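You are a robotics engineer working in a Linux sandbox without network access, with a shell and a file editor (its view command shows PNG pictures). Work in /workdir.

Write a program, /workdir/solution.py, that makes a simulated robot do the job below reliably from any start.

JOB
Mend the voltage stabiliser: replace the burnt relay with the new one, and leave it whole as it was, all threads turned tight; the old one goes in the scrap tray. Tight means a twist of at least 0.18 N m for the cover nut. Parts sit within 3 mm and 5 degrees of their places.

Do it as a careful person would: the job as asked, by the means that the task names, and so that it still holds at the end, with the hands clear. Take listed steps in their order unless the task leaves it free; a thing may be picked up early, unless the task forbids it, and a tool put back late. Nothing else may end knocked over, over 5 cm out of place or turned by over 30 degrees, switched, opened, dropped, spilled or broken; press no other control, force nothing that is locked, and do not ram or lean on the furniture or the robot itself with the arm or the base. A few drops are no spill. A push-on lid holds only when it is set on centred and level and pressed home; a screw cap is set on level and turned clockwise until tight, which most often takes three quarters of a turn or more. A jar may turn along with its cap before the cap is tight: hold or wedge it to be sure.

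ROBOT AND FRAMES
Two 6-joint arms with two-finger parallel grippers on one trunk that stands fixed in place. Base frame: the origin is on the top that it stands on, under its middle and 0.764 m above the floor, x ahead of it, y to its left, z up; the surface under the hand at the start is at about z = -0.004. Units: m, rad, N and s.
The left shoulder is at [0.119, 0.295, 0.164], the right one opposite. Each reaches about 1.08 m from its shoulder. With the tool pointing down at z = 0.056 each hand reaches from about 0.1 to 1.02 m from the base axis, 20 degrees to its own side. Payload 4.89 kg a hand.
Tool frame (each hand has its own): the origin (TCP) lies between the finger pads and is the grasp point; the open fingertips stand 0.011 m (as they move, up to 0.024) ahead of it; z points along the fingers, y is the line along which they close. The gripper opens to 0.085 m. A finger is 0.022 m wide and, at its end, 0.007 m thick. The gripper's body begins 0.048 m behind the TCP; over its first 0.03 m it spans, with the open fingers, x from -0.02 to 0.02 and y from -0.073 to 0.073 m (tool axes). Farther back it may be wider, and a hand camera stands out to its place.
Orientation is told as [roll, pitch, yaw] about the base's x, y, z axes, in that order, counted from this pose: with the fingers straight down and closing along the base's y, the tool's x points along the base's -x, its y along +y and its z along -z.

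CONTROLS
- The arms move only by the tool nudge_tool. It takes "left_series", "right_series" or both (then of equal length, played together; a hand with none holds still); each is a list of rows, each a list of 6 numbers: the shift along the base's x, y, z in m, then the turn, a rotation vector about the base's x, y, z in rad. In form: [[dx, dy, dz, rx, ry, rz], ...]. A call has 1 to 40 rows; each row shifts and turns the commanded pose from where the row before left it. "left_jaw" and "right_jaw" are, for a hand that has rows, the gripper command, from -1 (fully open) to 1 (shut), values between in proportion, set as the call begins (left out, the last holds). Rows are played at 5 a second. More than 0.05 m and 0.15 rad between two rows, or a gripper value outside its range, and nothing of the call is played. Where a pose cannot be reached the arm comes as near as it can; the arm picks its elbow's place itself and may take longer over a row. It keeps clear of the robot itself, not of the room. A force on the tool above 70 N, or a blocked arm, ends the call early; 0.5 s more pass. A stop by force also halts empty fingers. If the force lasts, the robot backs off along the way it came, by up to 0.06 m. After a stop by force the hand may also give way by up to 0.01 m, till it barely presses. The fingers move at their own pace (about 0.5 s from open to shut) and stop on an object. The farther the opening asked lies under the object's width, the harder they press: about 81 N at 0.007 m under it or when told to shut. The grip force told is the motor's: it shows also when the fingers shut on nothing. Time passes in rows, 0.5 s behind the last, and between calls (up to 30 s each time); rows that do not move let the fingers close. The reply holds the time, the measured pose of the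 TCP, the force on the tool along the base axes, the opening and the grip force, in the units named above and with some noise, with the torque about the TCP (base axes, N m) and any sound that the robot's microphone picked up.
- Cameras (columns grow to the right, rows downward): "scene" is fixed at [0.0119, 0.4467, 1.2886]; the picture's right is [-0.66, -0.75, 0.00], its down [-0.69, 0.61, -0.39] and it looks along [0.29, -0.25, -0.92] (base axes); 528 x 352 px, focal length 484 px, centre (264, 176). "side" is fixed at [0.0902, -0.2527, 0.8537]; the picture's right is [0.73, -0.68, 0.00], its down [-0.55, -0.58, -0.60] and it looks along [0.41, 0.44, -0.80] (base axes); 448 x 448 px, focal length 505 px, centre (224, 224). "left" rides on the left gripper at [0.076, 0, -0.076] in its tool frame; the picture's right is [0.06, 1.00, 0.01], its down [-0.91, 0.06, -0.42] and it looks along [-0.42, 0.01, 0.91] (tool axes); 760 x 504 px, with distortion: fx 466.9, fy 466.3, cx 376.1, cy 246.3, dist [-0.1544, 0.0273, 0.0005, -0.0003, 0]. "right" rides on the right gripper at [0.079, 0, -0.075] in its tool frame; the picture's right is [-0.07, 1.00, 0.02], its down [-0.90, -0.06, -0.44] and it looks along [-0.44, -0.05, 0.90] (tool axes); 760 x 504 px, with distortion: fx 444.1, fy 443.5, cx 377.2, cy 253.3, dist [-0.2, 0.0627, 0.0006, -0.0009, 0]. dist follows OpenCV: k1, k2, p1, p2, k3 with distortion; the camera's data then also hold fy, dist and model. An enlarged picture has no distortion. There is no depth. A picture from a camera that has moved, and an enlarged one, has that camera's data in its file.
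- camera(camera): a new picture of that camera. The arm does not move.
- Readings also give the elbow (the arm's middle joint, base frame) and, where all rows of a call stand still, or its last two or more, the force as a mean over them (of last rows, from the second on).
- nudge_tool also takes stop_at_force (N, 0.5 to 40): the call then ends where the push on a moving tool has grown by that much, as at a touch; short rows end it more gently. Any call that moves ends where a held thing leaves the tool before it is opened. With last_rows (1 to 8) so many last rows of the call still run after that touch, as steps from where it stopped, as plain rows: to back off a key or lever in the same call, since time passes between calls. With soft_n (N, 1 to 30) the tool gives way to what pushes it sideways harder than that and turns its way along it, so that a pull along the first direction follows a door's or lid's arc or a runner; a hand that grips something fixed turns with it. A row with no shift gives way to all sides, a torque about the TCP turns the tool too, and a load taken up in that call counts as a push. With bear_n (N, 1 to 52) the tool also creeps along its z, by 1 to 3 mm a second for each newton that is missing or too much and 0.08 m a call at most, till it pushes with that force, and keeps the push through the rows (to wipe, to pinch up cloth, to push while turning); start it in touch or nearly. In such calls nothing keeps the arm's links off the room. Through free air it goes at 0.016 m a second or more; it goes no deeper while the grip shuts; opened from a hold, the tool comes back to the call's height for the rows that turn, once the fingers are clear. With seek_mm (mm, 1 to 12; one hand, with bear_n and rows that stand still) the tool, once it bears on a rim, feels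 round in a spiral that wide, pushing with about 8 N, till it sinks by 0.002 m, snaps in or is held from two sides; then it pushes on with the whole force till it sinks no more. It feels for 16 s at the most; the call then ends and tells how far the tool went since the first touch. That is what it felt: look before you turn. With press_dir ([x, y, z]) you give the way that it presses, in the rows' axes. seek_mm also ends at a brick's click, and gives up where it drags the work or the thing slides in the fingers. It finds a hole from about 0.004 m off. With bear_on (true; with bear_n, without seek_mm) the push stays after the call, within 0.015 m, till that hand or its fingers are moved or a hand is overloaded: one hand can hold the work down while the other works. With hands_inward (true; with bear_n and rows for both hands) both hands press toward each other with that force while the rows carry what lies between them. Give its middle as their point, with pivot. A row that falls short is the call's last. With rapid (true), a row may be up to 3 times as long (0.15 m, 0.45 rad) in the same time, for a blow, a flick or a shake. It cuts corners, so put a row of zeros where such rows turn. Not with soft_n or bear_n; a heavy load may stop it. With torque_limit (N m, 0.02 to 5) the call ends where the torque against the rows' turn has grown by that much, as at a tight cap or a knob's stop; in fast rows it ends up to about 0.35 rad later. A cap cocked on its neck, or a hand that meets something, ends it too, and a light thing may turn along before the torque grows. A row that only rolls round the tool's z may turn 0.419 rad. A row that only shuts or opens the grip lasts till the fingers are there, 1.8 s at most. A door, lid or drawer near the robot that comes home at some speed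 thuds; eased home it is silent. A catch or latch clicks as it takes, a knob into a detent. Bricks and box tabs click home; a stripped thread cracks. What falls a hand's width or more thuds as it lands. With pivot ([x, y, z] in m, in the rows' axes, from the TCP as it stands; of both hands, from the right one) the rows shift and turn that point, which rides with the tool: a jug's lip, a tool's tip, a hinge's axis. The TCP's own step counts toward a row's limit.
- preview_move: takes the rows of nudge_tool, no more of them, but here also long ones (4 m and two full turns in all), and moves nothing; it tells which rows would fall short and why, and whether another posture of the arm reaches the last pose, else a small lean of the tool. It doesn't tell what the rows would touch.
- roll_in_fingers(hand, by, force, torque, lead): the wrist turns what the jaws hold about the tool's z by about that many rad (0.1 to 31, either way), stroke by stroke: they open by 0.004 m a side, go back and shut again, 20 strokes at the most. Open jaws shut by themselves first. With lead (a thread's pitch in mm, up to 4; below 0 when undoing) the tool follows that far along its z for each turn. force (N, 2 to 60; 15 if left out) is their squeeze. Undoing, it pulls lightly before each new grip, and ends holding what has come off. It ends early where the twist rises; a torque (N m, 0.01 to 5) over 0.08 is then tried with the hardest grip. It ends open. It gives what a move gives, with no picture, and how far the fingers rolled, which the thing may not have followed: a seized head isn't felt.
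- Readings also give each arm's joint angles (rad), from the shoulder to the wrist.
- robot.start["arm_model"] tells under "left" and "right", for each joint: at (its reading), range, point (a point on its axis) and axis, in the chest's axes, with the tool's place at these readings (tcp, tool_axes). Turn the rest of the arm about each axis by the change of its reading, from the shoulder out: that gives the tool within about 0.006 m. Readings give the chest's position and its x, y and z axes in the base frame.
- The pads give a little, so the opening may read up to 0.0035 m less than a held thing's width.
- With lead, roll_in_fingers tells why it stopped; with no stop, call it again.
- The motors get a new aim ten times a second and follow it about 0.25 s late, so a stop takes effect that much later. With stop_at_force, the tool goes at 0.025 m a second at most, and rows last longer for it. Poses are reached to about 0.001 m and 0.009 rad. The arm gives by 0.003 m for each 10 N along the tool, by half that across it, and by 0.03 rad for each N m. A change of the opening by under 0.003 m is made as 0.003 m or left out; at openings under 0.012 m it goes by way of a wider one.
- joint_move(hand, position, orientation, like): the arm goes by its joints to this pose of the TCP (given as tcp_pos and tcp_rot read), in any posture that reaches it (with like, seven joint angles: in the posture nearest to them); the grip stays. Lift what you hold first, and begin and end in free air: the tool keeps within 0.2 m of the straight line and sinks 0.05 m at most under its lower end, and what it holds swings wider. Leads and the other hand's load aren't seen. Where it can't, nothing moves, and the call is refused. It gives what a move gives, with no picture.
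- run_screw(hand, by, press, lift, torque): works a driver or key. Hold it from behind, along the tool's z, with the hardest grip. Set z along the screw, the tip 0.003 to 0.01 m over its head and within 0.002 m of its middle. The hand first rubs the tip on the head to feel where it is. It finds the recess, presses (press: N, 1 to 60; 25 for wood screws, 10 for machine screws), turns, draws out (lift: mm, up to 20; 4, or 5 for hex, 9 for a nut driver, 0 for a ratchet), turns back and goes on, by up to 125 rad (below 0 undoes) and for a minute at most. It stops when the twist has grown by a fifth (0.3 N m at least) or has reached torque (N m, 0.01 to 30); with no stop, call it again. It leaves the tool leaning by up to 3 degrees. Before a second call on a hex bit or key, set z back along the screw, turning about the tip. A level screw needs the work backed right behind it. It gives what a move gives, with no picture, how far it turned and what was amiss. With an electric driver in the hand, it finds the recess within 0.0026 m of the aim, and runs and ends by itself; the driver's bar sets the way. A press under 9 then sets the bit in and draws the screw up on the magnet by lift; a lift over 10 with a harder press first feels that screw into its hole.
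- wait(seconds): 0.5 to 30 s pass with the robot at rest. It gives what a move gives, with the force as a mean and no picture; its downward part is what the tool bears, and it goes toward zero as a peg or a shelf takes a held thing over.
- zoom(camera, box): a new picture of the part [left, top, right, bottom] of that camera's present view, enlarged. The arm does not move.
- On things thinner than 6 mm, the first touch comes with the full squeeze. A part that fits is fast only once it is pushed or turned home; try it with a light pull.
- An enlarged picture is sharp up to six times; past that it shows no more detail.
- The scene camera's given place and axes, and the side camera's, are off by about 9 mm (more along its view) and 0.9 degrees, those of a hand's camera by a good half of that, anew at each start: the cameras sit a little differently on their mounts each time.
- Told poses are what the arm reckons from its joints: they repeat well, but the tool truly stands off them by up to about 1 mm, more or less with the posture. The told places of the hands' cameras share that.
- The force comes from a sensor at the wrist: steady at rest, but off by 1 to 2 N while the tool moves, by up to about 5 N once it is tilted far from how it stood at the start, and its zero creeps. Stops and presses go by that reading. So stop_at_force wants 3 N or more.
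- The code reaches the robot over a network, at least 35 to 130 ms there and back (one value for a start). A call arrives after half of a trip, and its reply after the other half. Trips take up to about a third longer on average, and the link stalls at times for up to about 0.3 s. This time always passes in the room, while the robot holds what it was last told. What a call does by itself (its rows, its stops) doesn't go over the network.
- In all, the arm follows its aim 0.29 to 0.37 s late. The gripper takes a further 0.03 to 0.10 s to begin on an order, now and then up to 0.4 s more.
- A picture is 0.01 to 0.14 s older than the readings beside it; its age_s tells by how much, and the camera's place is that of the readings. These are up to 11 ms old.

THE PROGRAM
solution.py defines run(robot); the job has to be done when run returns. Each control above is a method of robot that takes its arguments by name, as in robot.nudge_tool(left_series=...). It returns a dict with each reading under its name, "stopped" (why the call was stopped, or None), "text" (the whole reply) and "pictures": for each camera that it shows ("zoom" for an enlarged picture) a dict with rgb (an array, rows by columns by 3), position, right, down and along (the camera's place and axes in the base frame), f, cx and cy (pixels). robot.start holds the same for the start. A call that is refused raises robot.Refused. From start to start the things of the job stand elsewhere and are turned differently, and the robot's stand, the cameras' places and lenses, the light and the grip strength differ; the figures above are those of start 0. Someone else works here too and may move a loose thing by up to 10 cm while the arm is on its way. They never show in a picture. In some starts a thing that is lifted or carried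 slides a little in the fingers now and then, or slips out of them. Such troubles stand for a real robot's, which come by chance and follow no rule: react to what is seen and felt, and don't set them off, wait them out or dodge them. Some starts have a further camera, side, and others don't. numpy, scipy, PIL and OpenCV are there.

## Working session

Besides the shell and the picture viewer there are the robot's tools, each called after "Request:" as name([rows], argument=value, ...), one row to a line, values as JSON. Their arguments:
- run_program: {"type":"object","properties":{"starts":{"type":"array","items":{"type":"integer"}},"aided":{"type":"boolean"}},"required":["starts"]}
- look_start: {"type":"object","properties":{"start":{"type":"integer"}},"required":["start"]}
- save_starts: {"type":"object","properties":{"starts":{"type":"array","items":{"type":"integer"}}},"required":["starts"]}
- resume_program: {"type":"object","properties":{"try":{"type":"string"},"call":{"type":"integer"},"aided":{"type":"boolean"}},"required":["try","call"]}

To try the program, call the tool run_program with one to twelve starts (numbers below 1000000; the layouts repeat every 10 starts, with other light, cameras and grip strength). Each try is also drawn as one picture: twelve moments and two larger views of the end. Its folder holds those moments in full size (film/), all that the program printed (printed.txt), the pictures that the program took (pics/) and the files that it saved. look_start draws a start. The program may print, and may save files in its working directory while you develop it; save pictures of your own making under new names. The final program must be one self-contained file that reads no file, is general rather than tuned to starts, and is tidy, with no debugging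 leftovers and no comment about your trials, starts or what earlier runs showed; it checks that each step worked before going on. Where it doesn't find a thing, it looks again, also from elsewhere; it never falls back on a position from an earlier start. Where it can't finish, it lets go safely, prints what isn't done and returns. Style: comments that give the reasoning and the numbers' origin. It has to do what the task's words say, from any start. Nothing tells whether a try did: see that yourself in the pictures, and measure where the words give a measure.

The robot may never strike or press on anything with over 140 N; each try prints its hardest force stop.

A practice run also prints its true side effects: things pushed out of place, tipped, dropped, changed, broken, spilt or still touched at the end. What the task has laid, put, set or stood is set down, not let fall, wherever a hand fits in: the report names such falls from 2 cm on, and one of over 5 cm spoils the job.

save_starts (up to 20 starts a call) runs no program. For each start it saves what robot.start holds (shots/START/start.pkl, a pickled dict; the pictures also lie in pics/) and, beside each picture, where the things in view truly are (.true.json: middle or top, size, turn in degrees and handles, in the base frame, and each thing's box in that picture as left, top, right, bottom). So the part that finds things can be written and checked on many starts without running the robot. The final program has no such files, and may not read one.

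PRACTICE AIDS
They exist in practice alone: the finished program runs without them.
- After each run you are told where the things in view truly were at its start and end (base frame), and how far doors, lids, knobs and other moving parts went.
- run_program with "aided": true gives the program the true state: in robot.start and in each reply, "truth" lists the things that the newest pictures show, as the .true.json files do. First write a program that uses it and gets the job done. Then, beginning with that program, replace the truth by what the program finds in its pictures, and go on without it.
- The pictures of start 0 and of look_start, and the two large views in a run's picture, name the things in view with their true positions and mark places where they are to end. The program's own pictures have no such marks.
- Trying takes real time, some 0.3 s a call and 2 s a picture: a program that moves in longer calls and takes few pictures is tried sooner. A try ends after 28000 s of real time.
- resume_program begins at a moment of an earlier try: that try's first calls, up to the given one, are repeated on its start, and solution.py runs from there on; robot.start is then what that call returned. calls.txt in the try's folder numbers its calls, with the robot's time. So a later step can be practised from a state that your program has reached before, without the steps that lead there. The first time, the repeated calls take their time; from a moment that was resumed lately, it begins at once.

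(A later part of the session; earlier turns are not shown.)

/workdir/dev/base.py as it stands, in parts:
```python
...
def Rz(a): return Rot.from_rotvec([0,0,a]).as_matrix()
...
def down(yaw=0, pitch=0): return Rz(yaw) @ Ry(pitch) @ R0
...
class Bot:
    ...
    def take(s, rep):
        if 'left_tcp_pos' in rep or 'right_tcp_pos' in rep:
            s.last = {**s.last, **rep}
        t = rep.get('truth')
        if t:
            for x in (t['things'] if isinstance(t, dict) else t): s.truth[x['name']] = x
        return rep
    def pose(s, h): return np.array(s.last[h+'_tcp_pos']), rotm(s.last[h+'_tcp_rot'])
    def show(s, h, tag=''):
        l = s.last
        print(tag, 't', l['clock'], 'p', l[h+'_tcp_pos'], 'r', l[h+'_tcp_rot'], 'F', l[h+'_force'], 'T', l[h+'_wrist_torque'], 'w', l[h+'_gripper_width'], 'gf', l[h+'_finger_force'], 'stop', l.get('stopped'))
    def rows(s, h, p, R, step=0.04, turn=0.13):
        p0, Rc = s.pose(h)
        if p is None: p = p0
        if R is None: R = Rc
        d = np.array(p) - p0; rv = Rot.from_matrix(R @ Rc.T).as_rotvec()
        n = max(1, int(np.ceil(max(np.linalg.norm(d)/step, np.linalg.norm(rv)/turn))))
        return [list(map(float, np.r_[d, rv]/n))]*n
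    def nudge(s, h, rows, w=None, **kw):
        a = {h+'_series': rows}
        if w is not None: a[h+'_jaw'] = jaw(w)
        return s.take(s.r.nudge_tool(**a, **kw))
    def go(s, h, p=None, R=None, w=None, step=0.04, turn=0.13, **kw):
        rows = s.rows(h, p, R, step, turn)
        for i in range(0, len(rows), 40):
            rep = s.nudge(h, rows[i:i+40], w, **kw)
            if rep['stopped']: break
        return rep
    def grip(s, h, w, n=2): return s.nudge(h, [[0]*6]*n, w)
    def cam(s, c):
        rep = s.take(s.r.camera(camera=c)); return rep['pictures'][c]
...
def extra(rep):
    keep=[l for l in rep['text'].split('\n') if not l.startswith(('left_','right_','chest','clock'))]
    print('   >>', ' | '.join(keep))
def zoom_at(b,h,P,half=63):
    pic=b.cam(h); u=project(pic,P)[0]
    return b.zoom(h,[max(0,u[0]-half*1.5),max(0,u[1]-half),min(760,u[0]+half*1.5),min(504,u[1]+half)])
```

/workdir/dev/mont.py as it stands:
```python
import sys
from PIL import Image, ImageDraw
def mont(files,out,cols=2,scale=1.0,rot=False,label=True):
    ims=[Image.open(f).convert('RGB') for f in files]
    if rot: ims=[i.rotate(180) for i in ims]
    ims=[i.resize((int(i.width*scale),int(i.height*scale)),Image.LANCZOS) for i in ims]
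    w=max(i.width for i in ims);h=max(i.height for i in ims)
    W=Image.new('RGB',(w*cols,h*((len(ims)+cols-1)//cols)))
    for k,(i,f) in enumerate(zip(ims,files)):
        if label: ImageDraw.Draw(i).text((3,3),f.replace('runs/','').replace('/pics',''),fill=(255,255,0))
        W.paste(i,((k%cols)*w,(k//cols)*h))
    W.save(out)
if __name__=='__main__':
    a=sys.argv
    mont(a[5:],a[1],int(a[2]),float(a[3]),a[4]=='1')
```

Request:
resume_program(try="003_start0", call=43, aided=true)

```text
start 0: the program crashed; ended at 320 s after 33 calls; force stops 0; side effects: none; picture: runs/004_start0/film.png
truly, at the start (base frame, m): stabiliser chassis middle [0.413, 0.147, 0.042], turned -110.0 degrees; stabiliser cover middle [0.412, 0.147, 0.052], turned -110.0 degrees; new relay middle [0.314, -0.081, 0.009], turned -75.0 degrees; cover nut middle [0.451, 0.133, 0.084], turned -110.0 degrees; scrap top [0.364, 0.345, 0.0], turned -91.0 degrees; stabiliser leaflet middle [0.688, 0.032, 0.128], turned -90.0 degrees; scrap tray middle [0.364, 0.345, 0.01], turned -91.0 degrees; white lamp wire middle [0.777, 0.795, 0.206]
truly, at the end (base frame, m): stabiliser chassis middle [0.413, 0.147, 0.042], turned -110.0 degrees; stabiliser cover middle [0.466, -0.182, 0.045], turned -110.0 degrees; new relay middle [0.314, -0.081, 0.009], turned -75.0 degrees; cover nut middle [0.506, -0.251, 0.077], turned 125.0 degrees; burnt relay middle [0.384, 0.111, 0.04], turned -110.0 degrees; scrap top [0.364, 0.345, 0.0], turned -91.0 degrees; stabiliser leaflet middle [0.688, 0.032, 0.128], turned -90.0 degrees; scrap tray middle [0.364, 0.345, 0.01], turned -91.0 degrees; old tape strip middle [0.228, -0.44, -0.001]; white lamp wire middle [0.777,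 0.795, 0.206]
w': -110.0, 'tilt': 0, 'foot_top_z': [-0.004, 0.088]}, 'stabiliser cover': {'name': 'stabiliser cover', 'centre': [0.418, 0.144, 0.157], 'size': [0.172, 0.128, 0.099], 'yaw': -110.0, 'tilt': 1, 'foot_top_z': [0.107, 0.207]}, 'new relay': {'name': 'new relay', 'centre': [0.314, -0.081, 0.009], 'size': [0.027, 0.033, 0.044], 'yaw': -75.0, 'tilt': 90, 'foot_top_z': [-0.004, 0.023]}, 'cover nut': {'name': 'cover nut', 'centre': [0.458, 0.076, 0.189], 'size': [0.025, 0.025, 0.016], 'yaw': 124.0, 'tilt': 1, 'foot_top_z': [0.18, 0.197]}, 'scrap': {'name': 'scrap', 'top': [0.364, 0.345, 0.0], 'size': [0.123, 0.1], 'yaw': -91.0}, 'stabiliser leaflet': {'name': 'stabiliser leaflet', 'centre': [0.688, 0.032, 0.128], 'size': [0.42, 0.193, 0.265], 'yaw': -90.0, 'tilt': 0, 'foot_top_z': [-0.004, 0.261]}, 'scrap tray': {'name': 'scrap tray', 'centre': [0.364, 0.345, 0.01], 'size': [0.128, 0.106, 0.028], 'yaw': -91.0, 'tilt': 0, 'foot_top_z': [-0.004, 0.024]}, 'white lamp wire': {'name': 'white lamp wire', 'centre': [0.777, 0.795, 0.206], 'corners': [[0.894, 0.689, 0.616], [0.581, 1.061, -0.002], [0.581, 1.061, -0.002], [0.894, 0.689, 0.607]], 'top_z': 0.616}}
 t 311.3 p [0.4592, -0.18, 0.2114] r [-0.005, 0.002, 1.227] F [-0.1, 0.6, -1.8] T [-0.11, -0.01, 0.01] w 0.0133 gf 80.5 stop None
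 t 312.7 p [0.4606, -0.1797, 0.1122] r [0.003, -0.002, 1.218] F [-0.4, 0.0, -1.7] T [-0.01, -0.05, 0.01] w 0.0133 gf 80.7 stop None
touch t 316.7 p [0.4605, -0.1794, 0.0989] r [-0.002, -0.005, 1.22] F [-0.1, 0.0, -1.5] T [0.01, -0.01, -0.01] w 0.0133 gf 80.7 stop stopped in row 17 (right hand): the force on the tool changed by as much as was asked; the commanded pose now lies on the row's line, as far along as the tool got
   >> right joints allow a turn about the tool's z of: [4.014, -2.094] | stopped in row 17 (right hand): the force on the tool changed by as much as was asked; the commanded pose now lies on the row's line, as far along as the tool got
{'name': 'stabiliser cover', 'centre': [0.466, -0.182, 0.045], 'size': [0.172, 0.128, 0.099], 'yaw': -110.0, 'tilt': 0, 'foot_top_z': [-0.004, 0.094]}
Traceback (most recent call last):
  File "solution.py", line 94, in run
    old=np.array(T['burnt relay']['centre'])
                 ~^^^^^^^^^^^^^^^
KeyError: 'burnt relay'
```

```bash
cd /workdir; cut -c1-260 runs/004_start0/printed.txt | head -24; ls runs/004_start0/pics/*.png;  python3 dev/mont.py tmp/a.png 3 0.6 0 $(ls runs/004_start0/pics/*.png | grep -v 000_)
```

```text
lift t 257.3 p [0.4498, 0.1327, 0.1646] r [-0.002, -0.012, -2.962] F [-0.2, 0.2, -0.8] T [-0.05, -0.05, 0.01] w 0.0252 gf 80.9 stop None
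touch t 283.4 p [0.4514, 0.0784, 0.1028] r [0.03, -0.005, -2.52] F [-0.4, 0.0, 0.4] T [-0.03, -0.06, 0.01] w 0.0252 gf 80.9 stop stopped in row 14 (right hand): the force on the tool changed by as much as was asked; the commanded pose now lies on the row's lin
{'name': 'cover nut', 'centre': [0.452, 0.078, 0.084], 'size': [0.025, 0.025, 0.016], 'yaw': 124.0, 'tilt': 0, 'foot_top_z': [0.076, 0.092]}
empty t 294.3 p [0.4129, 0.1471, 0.1701] r [0.002, 0.0, 1.225] F [-0.3, -0.5, -0.2] T [0.06, -0.05, -0.01] w 0.0403 gf 0.1 stop None
   >> 
 t 296.0 p [0.4128, 0.1469, 0.1052] r [0.0, -0.007, 1.216] F [-0.9, 0.3, 0.6] T [-0.09, -0.15, 0.02] w 0.0403 gf 0.0 stop None
grip t 298.0 p [0.409, 0.1486, 0.1052] r [0.007, -0.007, 1.218] F [-10.8, 4.1, 1.7] T [0.0, 0.05, -0.04] w 0.0133 gf 80.7 stop None
up t 299.9 p [0.4089, 0.1478, 0.1068] r [0.016, -0.005, 1.22] F [-10.0, 4.3, -4.3] T [0.13, 0.27, 0.04] w 0.0133 gf 80.2 stop None
   >> right joints allow a turn about the tool's z of: [3.316, -2.618]
up t 301.7 p [0.4093, 0.1481, 0.1117] r [0.014, -0.005, 1.218] F [-11.0, 3.7, -0.2] T [0.09, 0.3, -0.02] w 0.0137 gf 80.4 stop None
   >> right joints allow a turn about the tool's z of: [3.316, -2.618]
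up t 303.5 p [0.4092, 0.1475, 0.1139] r [0.016, -0.005, 1.217] F [-10.3, 4.1, -4.7] T [0.16, 0.28, -0.05] w 0.0137 gf 80.9 stop None
   >> right joints allow a turn about the tool's z of: [3.316, -2.618]
up t 305.3 p [0.4096, 0.1483, 0.1184] r [0.016, -0.003, 1.218] F [-9.4, 2.8, -4.2] T [0.12, 0.28, -0.03] w 0.0137 gf 80.3 stop None
   >> right joints allow a turn about the tool's z of: [3.316, -2.618]
up t 308.6 p [0.413, 0.1466, 0.211] r [0.0, -0.007, 1.216] F [-0.3, 0.2, -2.2] T [-0.06, -0.05, 0.0] w 0.0133 gf 80.3 stop None
   >> right joints allow a turn about the tool's z of: [3.316, -2.618]
{'stabiliser chassis': {'name': 'stabiliser chassis', 'centre': [0.413, 0.147, 0.042], 'size': [0.178, 0.133, 0.092], 'yaw': -110.0, 'tilt': 0, 'foot_top_z': [-0.004, 0.088]}, 'stabiliser cover': {'name': 'stabiliser cover', 'centre': [0.418, 0.144, 0.157], 's
 t 311.3 p [0.4592, -0.18, 0.2114] r [-0.005, 0.002, 1.227] F [-0.1, 0.6, -1.8] T [-0.11, -0.01, 0.01] w 0.0133 gf 80.5 stop None
 t 312.7 p [0.4606, -0.1797, 0.1122] r [0.003, -0.002, 1.218] F [-0.4, 0.0, -1.7] T [-0.01, -0.05, 0.01] w 0.0133 gf 80.7 stop None
touch t 316.7 p [0.4605, -0.1794, 0.0989] r [-0.002, -0.005, 1.22] F [-0.1, 0.0, -1.5] T [0.01, -0.01, -0.01] w 0.0133 gf 80.7 stop stopped in row 17 (right hand): the force on the tool changed by as much as was asked; the commanded pose now lies on the row's 
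   >> right joints allow a turn about the tool's z of: [4.014, -2.094] | stopped in row 17 (right hand): the force on the tool changed by as much as was asked; the commanded pose now lies on the row's line, as far along as the tool got
{'name': 'stabiliser cover', 'centre': [0.466, -0.182, 0.045], 'size': [0.172, 0.128, 0.099], 'yaw': -110.0, 'tilt': 0, 'foot_top_z': [-0.004, 0.094]}
Traceback (most recent call last):
runs/004_start0/pics/054_right.png
runs/004_start0/pics/055_scene.png
runs/004_start0/pics/058_right.png
runs/004_start0/pics/059_zoom.png
runs/004_start0/pics/069_right.png
runs/004_start0/pics/072_right.png
runs/004_start0/pics/076_right.png
runs/004_start0/pics/081_right.png
runs/004_start0/pics/084_scene.png
runs/004_start0/pics/090_right.png
```

View /workdir/tmp/a.png

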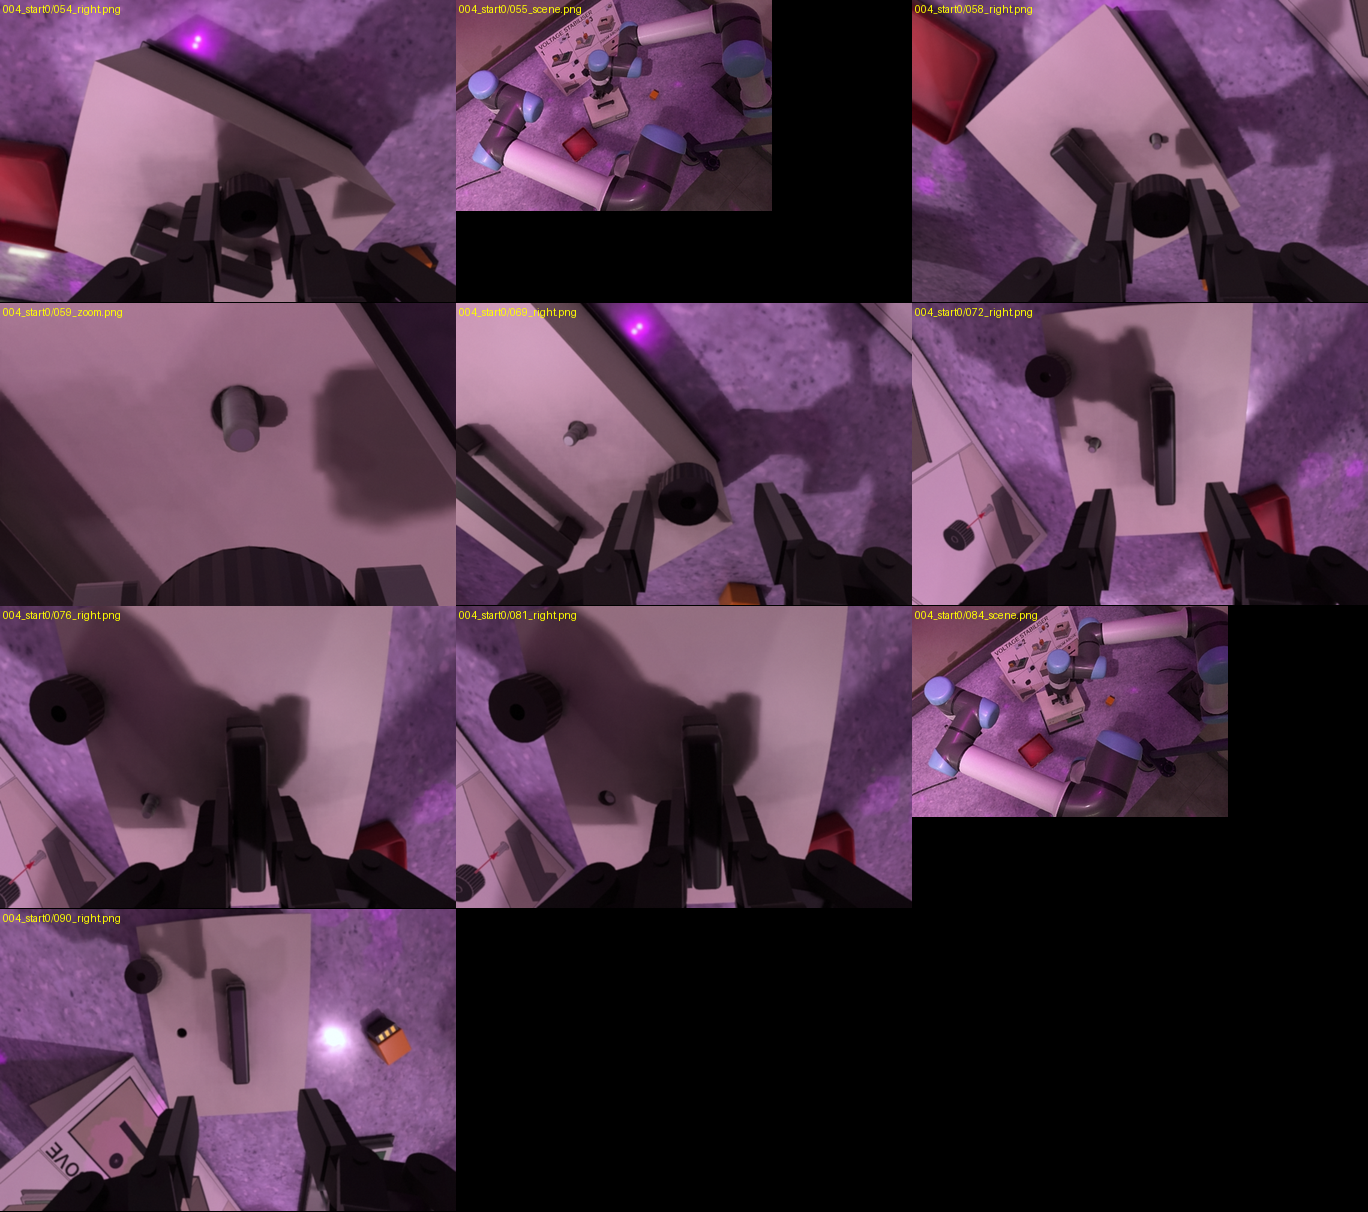

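```bash
cd /workdir && tail -3 runs/004_start0/calls.txt && python3 - <<'E'
s=open('dev/base.py').read()
old=s[s.index("    def rows(s"):s.index("    def nudge(s")]
new='''    def rows(s, h, p, R, step=0.04, turn=0.13):
        p0, Rc = s.pose(h)
        if p is None: p = p0
        if R is None: R = Rc
        q = s.last[h+'_joint angles']; sg = 1 if h=='right' else -1
        def yawof(M): return np.arctan2(-M[0,1], M[1,1])
        def near(a, c): return c + (a-c+np.pi)%(2*np.pi)-np.pi
        y0 = near(yawof(Rc), sg*(q[0]-q[6])); y1 = near(yawof(R), sg*0.9)
        if abs(near(y1,y0)-y0)<0.3: y1=near(y1,y0)
        A = Rot.from_matrix(Rz(-y0)@Rc); B = Rot.from_matrix(Rz(-y1)@R); rv=(B*A.inv()).as_rotvec()
        d = np.array(p) - p0
        n = max(1, int(np.ceil(max(np.linalg.norm(d)/step, np.hypot(np.linalg.norm(rv),y1-y0)/turn))))
        Rs=[Rot.from_rotvec([0,0,y0+(y1-y0)*t])*Rot.from_rotvec(rv*t)*A for t in np.linspace(0,1,n+1)]
        return [list(map(float, np.r_[d/n, (Rs[i+1]*Rs[i].inv()).as_rotvec()])) for i in range(n)]
'''
s=s.replace(old,new).replace("            if rep['stopped']: break","            if rep['stopped']:\n                if 'as much as was asked' not in rep['stopped']: print('STOP',rep['stopped'])\n                break").replace("'stop', l.get('stopped'))","'stop', str(l.get('stopped'))[:60])").replace("'chest','clock'","'chest','clock','right joints','left joints'")
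open('dev/base.py','w').write(s)
E
cat dev/base.py > solution.py; cat >> solution.py <<'E'
def run(robot):
    b = Bot(robot)
    T = b.truth
    h='right'
    box=np.array([0.413,0.147]); yaw=np.radians(-20); old=np.array([0.384,0.111,0.04])
    for dy in (np.pi/2,0,-1.2):
        b.go(h,[box[0],box[1],0.17],down(yaw+dy),w=0.085); b.show(h)
        zoom_at(b,h,old,80)
    print(T['burnt relay'])
    Rh=down(yaw+np.pi/2)
    b.go(h,[old[0],old[1],0.15],Rh,w=0.05)
    b.go(h,[old[0],old[1],0.062],Rh,step=0.02,stop_at_force=8); b.show(h); b.cam(h)
    b.grip(h,0.0,4); b.show(h,'grip'); b.cam(h)
    for i in range(12):
        r=b.nudge(h,[[0,0,0.002,0,0,0]]+[[0]*6]*3); b.show(h,'up'); extra(r)
        if i%3==2: b.cam(h); print(T['burnt relay'],T['stabiliser chassis'])
        if T['stabiliser chassis']['tilt']>2: break
E
```

```text
74 318.1 s nudge_tool
75 319.5 s nudge_tool
76 319.6 s camera
```

Request:
resume_program(try="004_start0", call=76, aided=true)

```text
start 0: the program ran to its end; ended at 352 s after 22 calls; force stops 0; side effects: st burnt is still touched; picture: runs/005_start0/film.png
truly, at the start (base frame, m): stabiliser chassis middle [0.413, 0.147, 0.042], turned -110.0 degrees; stabiliser cover middle [0.412, 0.147, 0.052], turned -110.0 degrees; new relay middle [0.314, -0.081, 0.009], turned -75.0 degrees; cover nut middle [0.451, 0.133, 0.084], turned -110.0 degrees; scrap top [0.364, 0.345, 0.0], turned -91.0 degrees; stabiliser leaflet middle [0.688, 0.032, 0.128], turned -90.0 degrees; scrap tray middle [0.364, 0.345, 0.01], turned -91.0 degrees; white lamp wire middle [0.777, 0.795, 0.206]
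truly, at the end (base frame, m): stabiliser chassis middle [0.413, 0.147, 0.045], turned -110.0 degrees; stabiliser cover middle [0.466, -0.182, 0.045], turned -110.0 degrees; new relay middle [0.314, -0.081, 0.009], turned -75.0 degrees; cover nut middle [0.092, 0.183, 0.008], turned -25.0 degrees; burnt relay middle [0.385, 0.11, 0.046], turned -110.0 degrees; scrap top [0.364, 0.345, 0.0], turned -91.0 degrees; scrap tray middle [0.364, 0.345, 0.01], turned -91.0 degrees; stabiliser leaflet middle [0.688, 0.032, 0.128], turned -90.0 degrees; white lamp wire middle [0.777, 0.795, 0.206]
 t 322.6 p [0.4131, 0.1474, 0.1694] r [-0.002, -0.002, 1.225] F [-0.7, -0.4, -0.1] T [0.03, -0.11, 0.0] w 0.0853 gf 0.0 stop None
 t 326.2 p [0.4134, 0.1469, 0.1692] r [-0.003, -0.005, -0.351] F [-0.8, -0.6, -0.1] T [0.06, -0.13, 0.0] w 0.0853 gf 0.1 stop None
 t 329.4 p [0.4135, 0.1468, 0.1704] r [0.003, 0.004, -1.55] F [-0.4, -0.5, -0.6] T [0.05, -0.05, 0.03] w 0.0853 gf 0.1 stop None
{'name': 'burnt relay', 'centre': [0.384, 0.111, 0.04], 'size': [0.027, 0.033, 0.044], 'yaw': -110.0, 'tilt': 0, 'foot_top_z': [0.018, 0.062]}
 t 339.3 p [0.3838, 0.1109, 0.062] r [0.0, 0.0, 1.22] F [-0.4, 0.2, 0.3] T [-0.05, -0.05, 0.04] w 0.05 gf 0.1 stop None
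grip t 341.6 p [0.3836, 0.111, 0.0621] r [0.002, -0.002, 1.22] F [-1.7, 0.9, 0.7] T [-0.05, -0.03, 0.03] w 0.0328 gf 80.7 stop None
up t 343.4 p [0.3837, 0.1109, 0.0621] r [0.004, -0.002, 1.22] F [-1.9, 3.4, -4.3] T [0.05, -0.05, 0.03] w 0.0328 gf 80.6 stop None
   >> 
up t 345.0 p [0.3837, 0.1108, 0.0621] r [0.004, -0.003, 1.22] F [-0.8, 5.0, -8.9] T [0.05, -0.08, 0.04] w 0.0328 gf 81.3 stop None
   >> 
up t 346.6 p [0.3838, 0.111, 0.0627] r [0.002, 0.0, 1.22] F [1.8, 3.8, -12.3] T [0.08, -0.09, 0.05] w 0.0328 gf 80.1 stop None
   >> 
{'name': 'burnt relay', 'centre': [0.384, 0.111, 0.041], 'size': [0.027, 0.033, 0.044], 'yaw': -110.0, 'tilt': 0, 'foot_top_z': [0.019, 0.062]} {'name': 'stabiliser chassis', 'centre': [0.413, 0.147, 0.042], 'size': [0.178, 0.133, 0.092], 'yaw': -110.0, 'tilt': 0, 'foot_top_z': [-0.004, 0.089]}
up t 348.3 p [0.3843, 0.1108, 0.0644] r [0.0, 0.0, 1.224] F [2.0, 3.8, -12.8] T [-0.01, -0.12, 0.07] w 0.0328 gf 80.7 stop None
   >> 
up t 349.9 p [0.3847, 0.1111, 0.0662] r [0.0, 0.002, 1.222] F [1.9, 3.8, -13.2] T [-0.01, -0.16, 0.08] w 0.0328 gf 80.9 stop None
   >> 
up t 351.5 p [0.3841, 0.1103, 0.0681] r [0.0, 0.004, 1.222] F [1.8, 3.9, -13.9] T [-0.04, -0.17, 0.06] w 0.0328 gf 80.0 stop None
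   >> 
{'name': 'burnt relay', 'centre': [0.385, 0.11, 0.046], 'size': [0.027, 0.033, 0.044], 'yaw': -110.0, 'tilt': 0, 'foot_top_z': [0.024, 0.068]} {'name': 'stabiliser chassis', 'centre': [0.413, 0.147, 0.045], 'size': [0.178, 0.133, 0.092], 'yaw': -110.0, 'tilt': 3, 'foot_top_z': [-0.005, 0.096]}
```

```bash
cd /workdir; cut -c1-330 runs/005_start0/printed.txt | grep -v '>> $' | head -14; python3 dev/mont.py tmp/a.png 3 0.7 0 $(ls runs/005_start0/pics/*.png | grep -v 000_ | tail -n +2)
```

```text
 t 322.6 p [0.4131, 0.1474, 0.1694] r [-0.002, -0.002, 1.225] F [-0.7, -0.4, -0.1] T [0.03, -0.11, 0.0] w 0.0853 gf 0.0 stop None
 t 326.2 p [0.4134, 0.1469, 0.1692] r [-0.003, -0.005, -0.351] F [-0.8, -0.6, -0.1] T [0.06, -0.13, 0.0] w 0.0853 gf 0.1 stop None
 t 329.4 p [0.4135, 0.1468, 0.1704] r [0.003, 0.004, -1.55] F [-0.4, -0.5, -0.6] T [0.05, -0.05, 0.03] w 0.0853 gf 0.1 stop None
{'name': 'burnt relay', 'centre': [0.384, 0.111, 0.04], 'size': [0.027, 0.033, 0.044], 'yaw': -110.0, 'tilt': 0, 'foot_top_z': [0.018, 0.062]}
 t 339.3 p [0.3838, 0.1109, 0.062] r [0.0, 0.0, 1.22] F [-0.4, 0.2, 0.3] T [-0.05, -0.05, 0.04] w 0.05 gf 0.1 stop None
grip t 341.6 p [0.3836, 0.111, 0.0621] r [0.002, -0.002, 1.22] F [-1.7, 0.9, 0.7] T [-0.05, -0.03, 0.03] w 0.0328 gf 80.7 stop None
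up t 343.4 p [0.3837, 0.1109, 0.0621] r [0.004, -0.002, 1.22] F [-1.9, 3.4, -4.3] T [0.05, -0.05, 0.03] w 0.0328 gf 80.6 stop None
up t 345.0 p [0.3837, 0.1108, 0.0621] r [0.004, -0.003, 1.22] F [-0.8, 5.0, -8.9] T [0.05, -0.08, 0.04] w 0.0328 gf 81.3 stop None
up t 346.6 p [0.3838, 0.111, 0.0627] r [0.002, 0.0, 1.22] F [1.8, 3.8, -12.3] T [0.08, -0.09, 0.05] w 0.0328 gf 80.1 stop None
{'name': 'burnt relay', 'centre': [0.384, 0.111, 0.041], 'size': [0.027, 0.033, 0.044], 'yaw': -110.0, 'tilt': 0, 'foot_top_z': [0.019, 0.062]} {'name': 'stabiliser chassis', 'centre': [0.413, 0.147, 0.042], 'size': [0.178, 0.133, 0.092], 'yaw': -110.0, 'tilt': 0, 'foot_top_z': [-0.004, 0.089]}
up t 348.3 p [0.3843, 0.1108, 0.0644] r [0.0, 0.0, 1.224] F [2.0, 3.8, -12.8] T [-0.01, -0.12, 0.07] w 0.0328 gf 80.7 stop None
up t 349.9 p [0.3847, 0.1111, 0.0662] r [0.0, 0.002, 1.222] F [1.9, 3.8, -13.2] T [-0.01, -0.16, 0.08] w 0.0328 gf 80.9 stop None
up t 351.5 p [0.3841, 0.1103, 0.0681] r [0.0, 0.004, 1.222] F [1.8, 3.9, -13.9] T [-0.04, -0.17, 0.06] w 0.0328 gf 80.0 stop None
{'name': 'burnt relay', 'centre': [0.385, 0.11, 0.046], 'size': [0.027, 0.033, 0.044], 'yaw': -110.0, 'tilt': 0, 'foot_top_z': [0.024, 0.068]} {'name': 'stabiliser chassis', 'centre': [0.413, 0.147, 0.045], 'size': [0.178, 0.133, 0.092], 'yaw': -110.0, 'tilt': 3, 'foot_top_z': [-0.005, 0.096]}
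```

View /workdir/tmp/a.png

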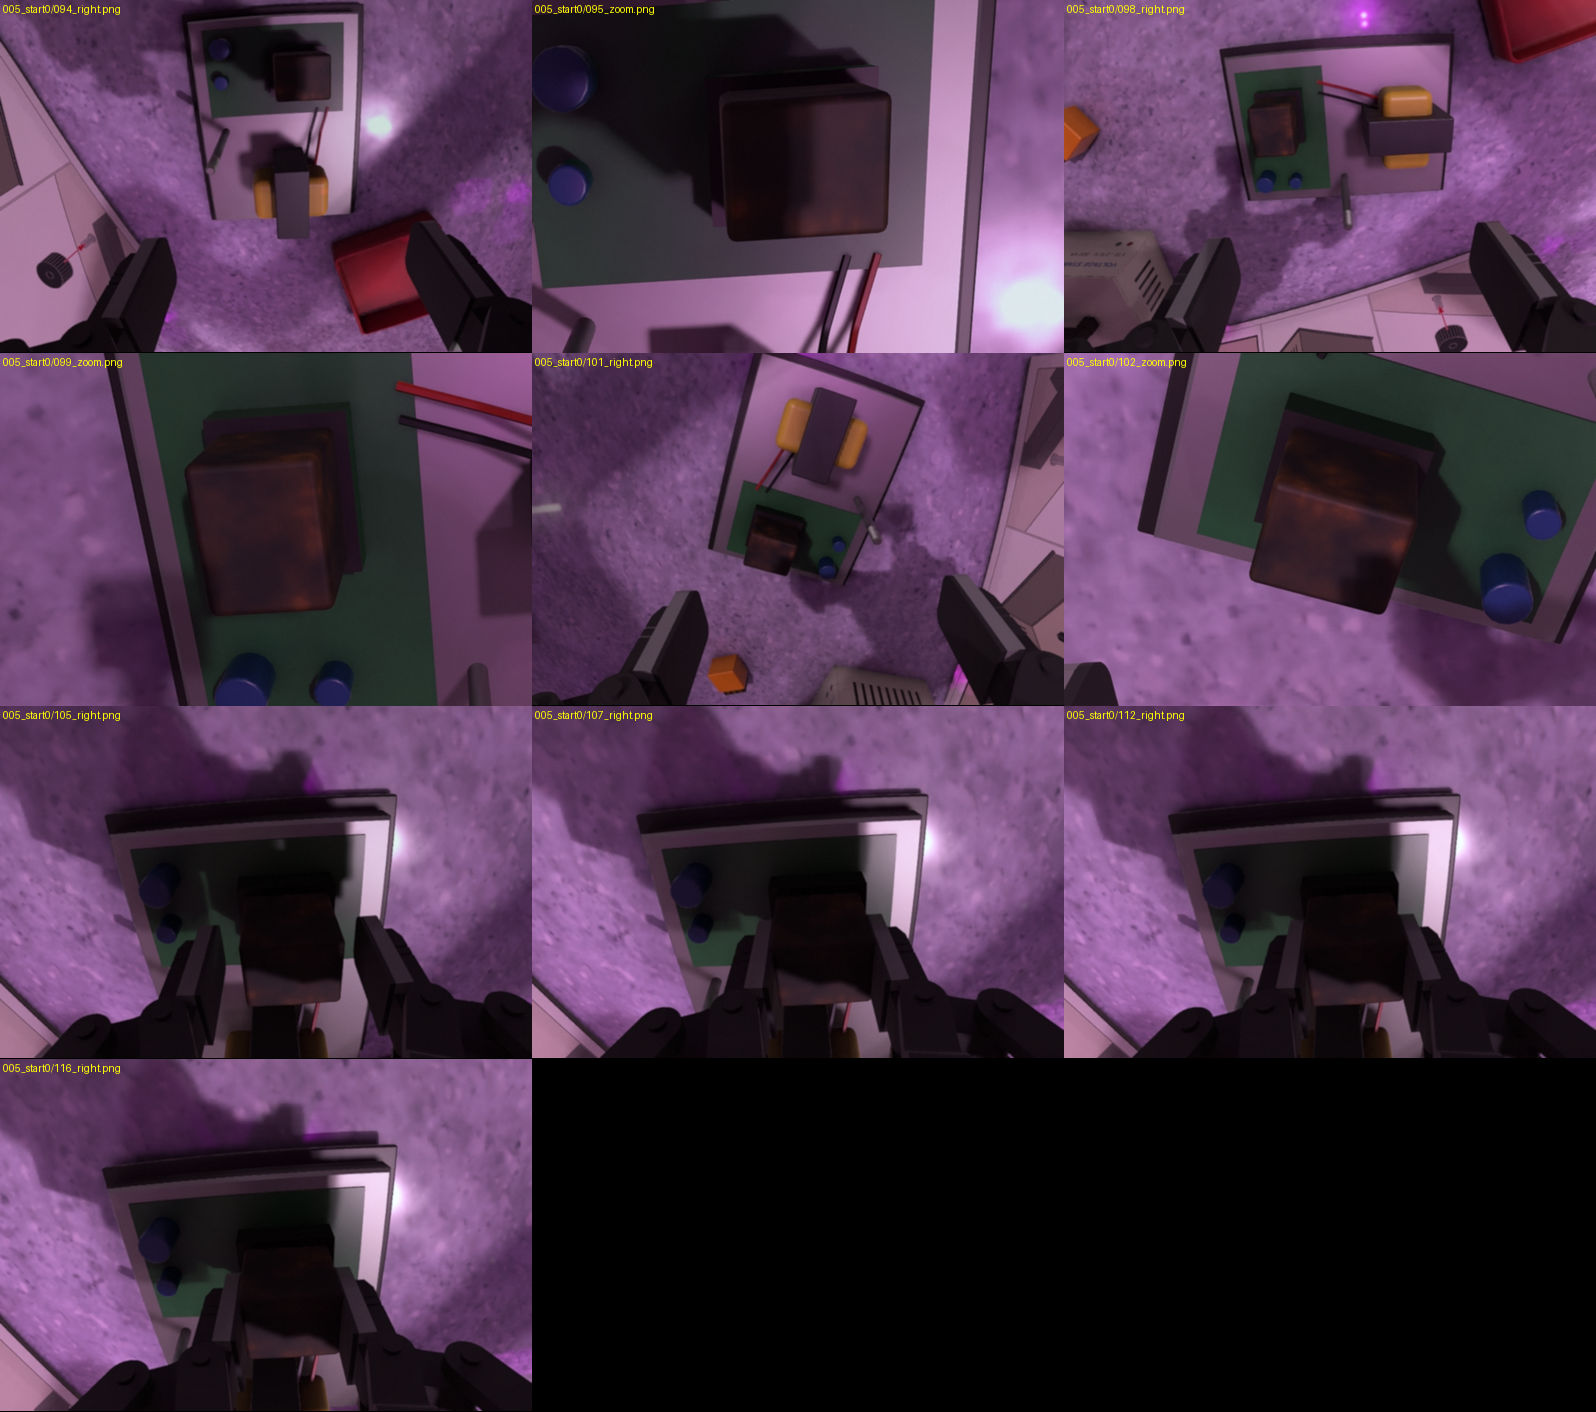

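```bash
cd /workdir && ls runs/005_start0/film; python3 dev/mont.py tmp/a.png 3 1 0 $(ls runs/004_start0/film/* | tail -3) $(ls runs/005_start0/film/* | tail -3); tail -24 runs/005_start0/calls.txt | head -14
```

```text
00_256s.png
01_274s.png
02_274s.png
03_293s.png
04_293s.png
05_308s.png
06_308s.png
07_326s.png
08_326s.png
09_345s.png
10_345s.png
11_352s.png
75 319.7 s nudge_tool
76 319.8 s camera
77 322.6 s nudge_tool
78 322.7 s camera
79 322.9 s zoom
80 326.2 s nudge_tool
81 326.4 s camera
82 326.5 s zoom
83 329.4 s nudge_tool
84 329.6 s camera
85 329.7 s zoom
86 334.9 s nudge_tool
87 339.3 s nudge_tool
88 339.4 s camera
```

View /workdir/runs/005_start0/film.png

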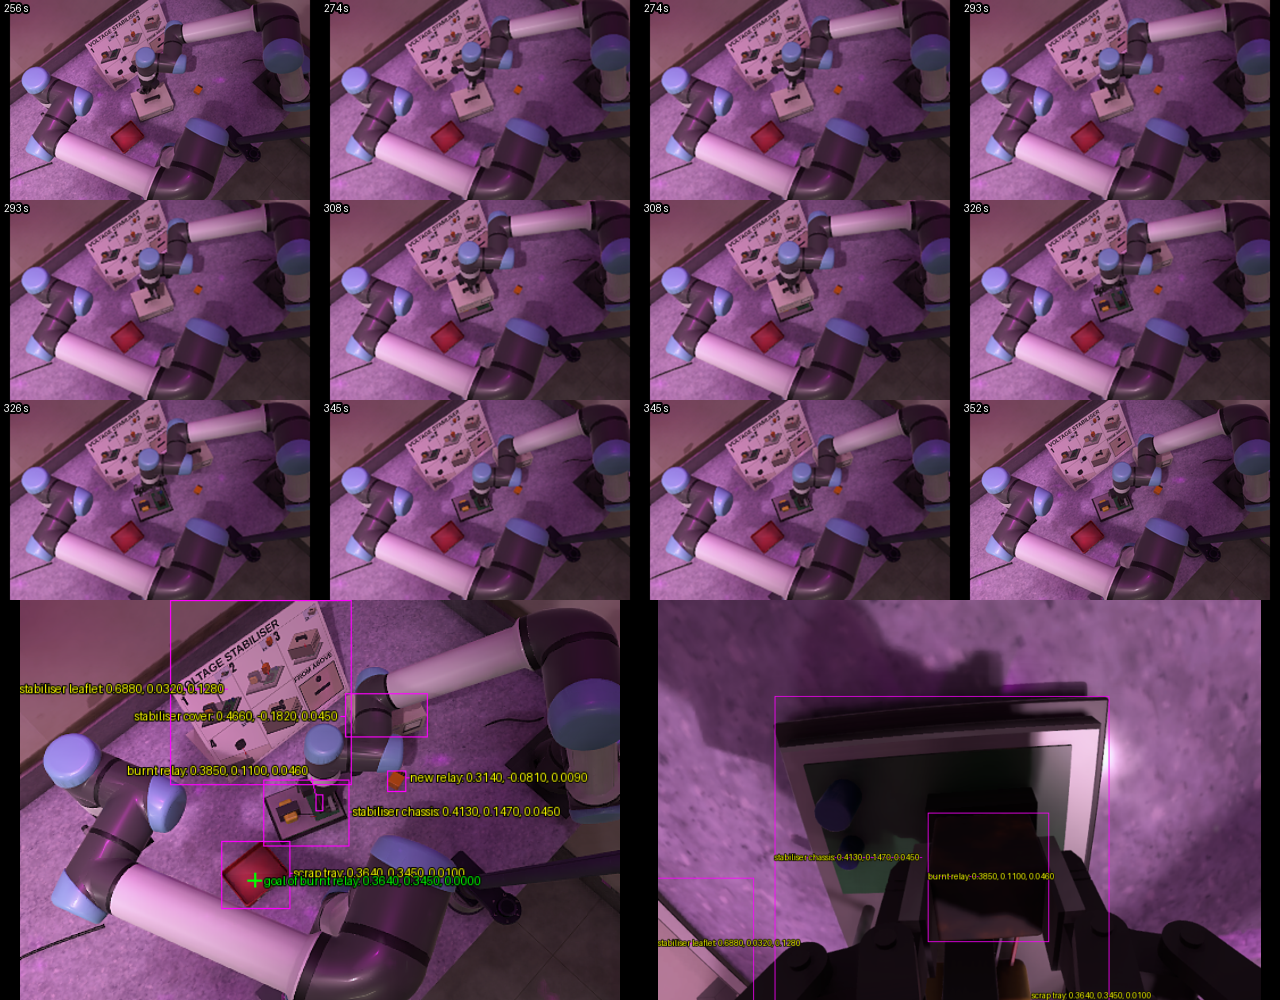

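```bash
cd /workdir && cat > dev/util.py <<'E'
import json, numpy as np, cv2, glob, pickle
from PIL import Image
def load(path):
    d=json.load(open(path.replace('.png','.json')))
    d={k:(np.array(v,float) if isinstance(v,list) else v) for k,v in d.items()}
    d['rgb']=np.array(Image.open(path).convert('RGB')); return d
def ray(pic,uv):
    uv=np.atleast_2d(uv).astype(float)
    K=np.array([[pic['f'],0,pic['cx']],[0,pic.get('fy',pic['f']),pic['cy']],[0,0,1]])
    n=cv2.undistortPointsIter(uv[:,None],K,pic.get('dist',np.zeros(5)),None,None,(3,30,1e-8))[:,0]
    return n[:,:1]*pic['right']+n[:,1:]*pic['down']+pic['along']
def tri(obs):
    A=np.zeros((3,3));b=np.zeros(3)
    for pic,uv in obs:
        d=ray(pic,uv)[0];d/=np.linalg.norm(d);M=np.eye(3)-np.outer(d,d);A+=M;b+=M@pic['position']
    return np.linalg.solve(A,b)
E
python3 - <<'E'
import sys; sys.path.insert(0,'dev')
from util import *
np.set_printoptions(precision=4,suppress=True,linewidth=200)
P='runs/005_start0/pics/'
a,b,c=[load(P+n+'_right.png') for n in('094','098','101')]
y=np.radians(-110);M=np.array([[np.cos(y),np.sin(y),0],[-np.sin(y),np.cos(y),0],[0,0,1]]);o=np.array([0.413,0.147,-0.004])
def f(*uv): return M@(tri([(p,np.array(u)/0.7) for p,u in zip((a,b,c),uv)])-o)
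print('core',f((309,171),(1369-1064,120),(793-532,467-353)),f((276,172),(1371-1064,155),(826-532,484-353)),f((309,237),(1452-1064,117),(820-532,388-353)))
print('stud',f((211,171),(1349-1064,226),(877-532,540-353)))
for s in range(20):
    d=pickle.load(open(f'shots/{s}/start.pkl','rb'))
    p=d['pictures']['right']
    print(s,d['right_tcp_pos'],d['right_tcp_rot'],d['left_tcp_pos'],d['left_joint angles'][0],p['position']-d['right_tcp_pos'],p['along'],p['f'],p['rgb'].shape,len(d['pictures']))
E
```

```text
core [-0.0201 -0.0192  0.0417] [-0.0182  0.0049  0.0471] [-0.0757 -0.019   0.0476]
stud [-0.001   0.044   0.0756]
0 [0.4738, -0.0158, 0.2782] [0.0, 0.0, 0.0] [0.5015, 0.4799, 0.3176] -0.44 [-0.0784  0.0005  0.0753] [ 0.438  -0.0508 -0.8975] 444.1 (504, 760, 3) 4
1 [0.5583, -0.0577, 0.2868] [0.001, 0.0, 0.0] [0.5201, 0.461, 0.2626] -0.384 [-0.0795  0.0016  0.0782] [ 0.4684 -0.0395 -0.8827] 433.7 (504, 760, 3) 4
2 [0.5556, -0.0759, 0.2566] [0.002, 0.0, 0.0] [0.4979, 0.3704, 0.3542] -0.197 [-0.0799  0.0017  0.0802] [ 0.4388 -0.0497 -0.8972] 395.6 (504, 760, 3) 4
3 [0.6535, -0.2823, 0.272] [0.0, 0.0, 0.0] [0.4471, 0.5234, 0.31] -0.602 [-0.0794  0.0012  0.0761] [ 0.4647  0.0069 -0.8854] 412.5 (504, 760, 3) 4
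4 [0.6528, -0.2815, 0.2711] [0.0, 0.003, 0.0] [0.4766, 0.5311, 0.3164] -0.576 [-0.08    0.0002  0.0768] [ 0.4748 -0.0036 -0.8801] 434.3 (504, 760, 3) 4
5 [0.475, -0.0054, 0.2598] [0.0, 0.0, 0.0] [0.4409, 0.513, 0.2482] -0.588 [-0.0818  0.0051  0.0788] [ 0.4399 -0.0088 -0.898 ] 432.9 (504, 760, 3) 4
6 [0.5516, -0.2286, 0.3482] [0.0, 0.0, 0.0] [0.5899, 0.3044, 0.3183] -0.035 [-0.0758 -0.0048  0.0796] [ 0.4044 -0.042  -0.9136] 446.2 (504, 760, 3) 4
7 [0.5418, -0.1465, 0.2549] [0.0, 0.0, 0.0] [0.4615, 0.3196, 0.3554] -0.084 [-0.0821 -0.0057  0.0756] [ 0.4877 -0.0401 -0.8722] 420.5 (504, 760, 3) 4
8 [0.6543, -0.2106, 0.282] [0.0, 0.0, 0.0] [0.5242, 0.3212, 0.3416] -0.077 [-0.0742  0.0071  0.0778] [ 0.4963  0.0412 -0.8671] 485.9 (504, 760, 3) 4
9 [0.5607, -0.0177, 0.3053] [0.0, 0.0, 0.0] [0.5046, 0.4436, 0.3436] -0.36 [-0.0852 -0.0043  0.0794] [ 0.3907 -0.0152 -0.9204] 461.6 (504, 760, 3) 4
10 [0.4745, 0.0147, 0.2904] [0.0, 0.0, 0.0] [0.5266, 0.4473, 0.341] -0.349 [-0.083  -0.0015  0.0778] [ 0.375   0.0582 -0.9252] 455.3 (504, 760, 3) 4
11 [0.5559, -0.0745, 0.293] [0.002, 0.0, 0.0] [0.5085, 0.4754, 0.2876] -0.424 [-0.0809 -0.0053  0.0776] [ 0.399  -0.0387 -0.9162] 426.7 (504, 760, 3) 4
12 [0.5576, -0.0617, 0.3465] [0.002, 0.002, 0.0] [0.5821, 0.3798, 0.2863] -0.183 [-0.0844  0.0041  0.0807] [ 0.4197 -0.0021 -0.9077] 421.8 (504, 760, 3) 4
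13 [0.6533, -0.2821, 0.2723] [0.0, 0.0, 0.002] [0.3851, 0.5203, 0.2592] -0.703 [-0.0851 -0.0062  0.0778] [ 0.3641 -0.0339 -0.9307] 414.9 (504, 760, 3) 4
14 [0.6532, -0.2814, 0.2715] [0.0, 0.0, 0.0] [0.4734, 0.6127, 0.2624] -0.735 [-0.0855 -0.0061  0.0798] [ 0.4492 -0.0059 -0.8935] 419.2 (504, 760, 3) 4
15 [0.475, -0.0064, 0.2634] [0.0, 0.0, -0.001] [0.4131, 0.5922, 0.3272] -0.801 [-0.0771 -0.0031  0.0791] [ 0.4114  0.018  -0.9112] 423.7 (504, 760, 3) 4
16 [0.5407, -0.1496, 0.2875] [0.0, 0.0, 0.0] [0.491, 0.2716, 0.3408] 0.033 [-0.076   0.0012  0.0763] [ 0.5039 -0.0566 -0.8619] 397.2 (504, 760, 3) 4
17 [0.5593, -0.0437, 0.305] [0.0, 0.0, 0.0] [0.5268, 0.3078, 0.251] -0.047 [-0.0788 -0.0011  0.0746] [ 0.3548 -0.0227 -0.9347] 390.8 (504, 760, 3) 4
18 [0.55, -0.1111, 0.3449] [0.002, 0.0, 0.0] [0.5714, 0.409, 0.3404] -0.244 [-0.0823 -0.0064  0.0789] [ 0.4026  0.0022 -0.9154] 405.2 (504, 760, 3) 4
19 [0.4736, 0.0314, 0.2858] [0.0, 0.0, 0.0] [0.5573, 0.5236, 0.3065] -0.473 [-0.0797 -0.0048  0.0797] [ 0.3534  0.0093 -0.9354] 468.2 (504, 760, 3) 4
```

```bash
cd /workdir && cat > dev/aided1.py <<'E'
Z=[0]*6
def V(*a): return np.array(a,float)
def fine(b,h,p,R,n=2):
    for i in range(n):
        p0,Rc=b.pose(h)
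        if np.linalg.norm(p-p0)<0.0003 and Rot.from_matrix(R@Rc.T).magnitude()<0.004: break
        b.nudge(h,b.rows(h,p,R,0.005,0.02)+[Z]); b.show(h,'  fine')
def centre(b,h):
    l=b.last; F=np.array(l[h+'_force'])
    b.nudge(h,[[F[0]*0.0003,F[1]*0.0003,0,0,0,0],Z,Z]); b.show(h,'  centre')
def run(robot):
    b = Bot(robot); T = b.truth; h='right'
    def tr(*names):
        for n in names: t=T[n]; print('   TRUE',n,t['centre'],t['yaw'],t['tilt'],t['foot_top_z'])
    p,R=b.pose(h); b.go(h,[p[0],p[1],0.34])
    for x,y,a in ((0.36,-0.28,1.57),(0.36,-0.08,1.57),(0.38,0.14,1.57),(0.33,0.05,0),(0.36,-0.05,-1.3)):
        b.go(h,[x,y,0.34],down(a),step=0.05,turn=0.145); b.cam(h)
    ch=T['stabiliser chassis']; zt=ch['foot_top_z'][0]; s=ch['size'][0]/0.178
    def frame():
        ch=T['stabiliser chassis']; a=np.radians(ch['yaw']); o=V(*ch['centre'][:2],zt)
        return a,(lambda u,v,z: o+Rz(a)@V(u,v,z)*s)
    a,at=frame()
    rel=V(*T['new relay']['centre'])
    park=V(0.40,-0.28,zt) if rel[0]>0.25 else V(0.30,-0.30,zt)
    nutspot=V(0.2,0.02,zt) if rel[0]>0.25 else V(0.2,0.15,zt)
    for z,y in ((0.16,-1.0),(0.10,0.8),(0.10,2.4)):
        b.go(h,park+[0,0,z],down(y),turn=0.145); b.cam(h)
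    b.go(h,park+[0,0,0.025]); b.go(h,park,step=0.002,stop_at_force=4); b.show(h,'touch'); b.go(h,park+[0,0,0.2])
    # nut
    for y in (a+np.pi, a+np.pi/2):
        b.go(h,at(0,0.0,0.17),down(y),w=0.085,turn=0.145); b.cam(h)
    a,at=frame(); nut=V(*T['cover nut']['centre']); tr('cover nut')
    g=V(nut[0],nut[1],T['cover nut']['foot_top_z'][0]+0.024+0.002)
    b.go(h,g+[0,0,0.03],w=0.036); zoom_at(b,h,nut); b.go(h,g,step=0.02); fine(b,h,g,down(a+np.pi/2))
    b.grip(h,0.0,4); b.show(h,'grip'); centre(b,h)
    def roll(ang,w,pre=3,dz=0,**kw):
        n=int(np.ceil(abs(ang)/0.41))
        r=b.nudge(h,[Z]*pre+[[0,0,dz,0,0,0]]+[[0,0,0,0,0,ang/n]]*n,w,**kw); b.show(h,'roll %.2f'%ang); extra(r); return r
    def q7(): return b.last['right_joint angles'][6]
    for k in range(6):
        try:
            roll(q7()-2.9,0.035,pre=1)
            roll(5.8,0.02,dz=0.0009)
        except robot.Refused as e:
            print('REF',e); break
    b.cam(h); tr('cover nut','stabiliser chassis')
    for i in range(4):
        r=b.take(robot.roll_in_fingers(hand=h,by=-31,force=30,lead=-1.0)); b.show(h,'roll'); extra(r)
        if r['stopped']: break
    p,R=b.pose(h); b.go(h,p+[0,0,0.03]); b.cam(h); tr('cover nut')
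    b.go(h,nutspot+[0,0,0.15],down(1.57)); b.go(h,nutspot+[0,0,0.035]); b.go(h,nutspot+[0,0,0.015],step=0.002,stop_at_force=4); b.show(h,'nut down')
    b.grip(h,0.045); b.go(h,nutspot+[0,0,0.08]); b.cam(h); tr('cover nut'); b.go(h,nutspot+[0,0,0.17])
    # cover
    b.go(h,at(0,-0.006,0.17),down(a+np.pi),w=0.04); b.cam(h); a,at=frame(); Rh=down(a+np.pi)
    g=at(0,-0.006,0.08)+[0,0,0.028]; b.go(h,g,Rh,step=0.02); fine(b,h,g,Rh)
    b.grip(h,0,4); b.show(h,'handle'); centre(b,h); b.cam(h); gcov,Rcov=b.pose(h)
    b.go(h,gcov+[0,0,0.1],step=0.015); b.show(h,'lifted'); b.cam(h); tr('stabiliser cover')
    b.go(h,V(park[0],park[1],gcov[2]+0.1),down(1.57)); b.go(h,V(park[0],park[1],gcov[2]+0.003)); b.cam(h); tr('stabiliser cover')
    b.go(h,V(park[0],park[1],gcov[2]-0.02),step=0.002,stop_at_force=5); b.show(h,'cover down')
    b.grip(h,0.045); b.go(h,park+[0,0,0.18]); b.cam(h)
    # old relay
    b.go(h,at(0,0,0.17),down(a+np.pi/2),w=0.085); b.cam(h)
    b.go(h,at(0.02,0,0.15),Rh); b.cam(h); a,at=frame(); tr('burnt relay','stabiliser chassis')
    old=V(*T['burnt relay']['centre']); Ro=down(a+np.pi,-0.26)
    g=old+[0,0,0.004]-Ro[:,2]*0.012
    b.go(h,g-Ro[:,2]*0.05,Ro,w=0.048); b.go(h,g,Ro,step=0.02); fine(b,h,g,Ro)
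    pl,Rl=b.pose('left'); RL=down(a,-0.17); tip=at(-0.03,-0.008,0.062); gl=tip-RL[:,2]*0.024
    b.go('left',gl+[0,0,0.12]+Rz(a)@V(-0.06,0,0),RL,w=0); b.show('left','L above')
    b.go('left',gl+[0,0,0.012],RL,step=0.03); b.show('left','L near')
    b.go('left',gl-[0,0,0.015],RL,step=0.002,stop_at_force=5); b.show('left','L touch'); print(gl)
    r=b.nudge('left',[Z]*5,bear_n=40,bear_on=True,press_dir=[0,0,-1]); b.show('left','L bear'); extra(r)
    b.cam('scene'); b.cam('left')
    b.grip(h,0,4); b.show(h,'grip old')
    for i in range(14):
        r=b.nudge(h,[[0,0,0.002,0,0,0]]+[Z]*2); b.show(h,'up'); print('      L',r['left_force'],r['left_tcp_pos']); extra(r)
    b.cam(h); tr('burnt relay','stabiliser chassis')
E
cat dev/base.py dev/aided1.py > solution.py; sed -i "s/    print('   >>', ' | '.join(keep))/    if keep: print('   >>', ' | '.join(keep))/" dev/base.py solution.py
```

```text
(no output)
```

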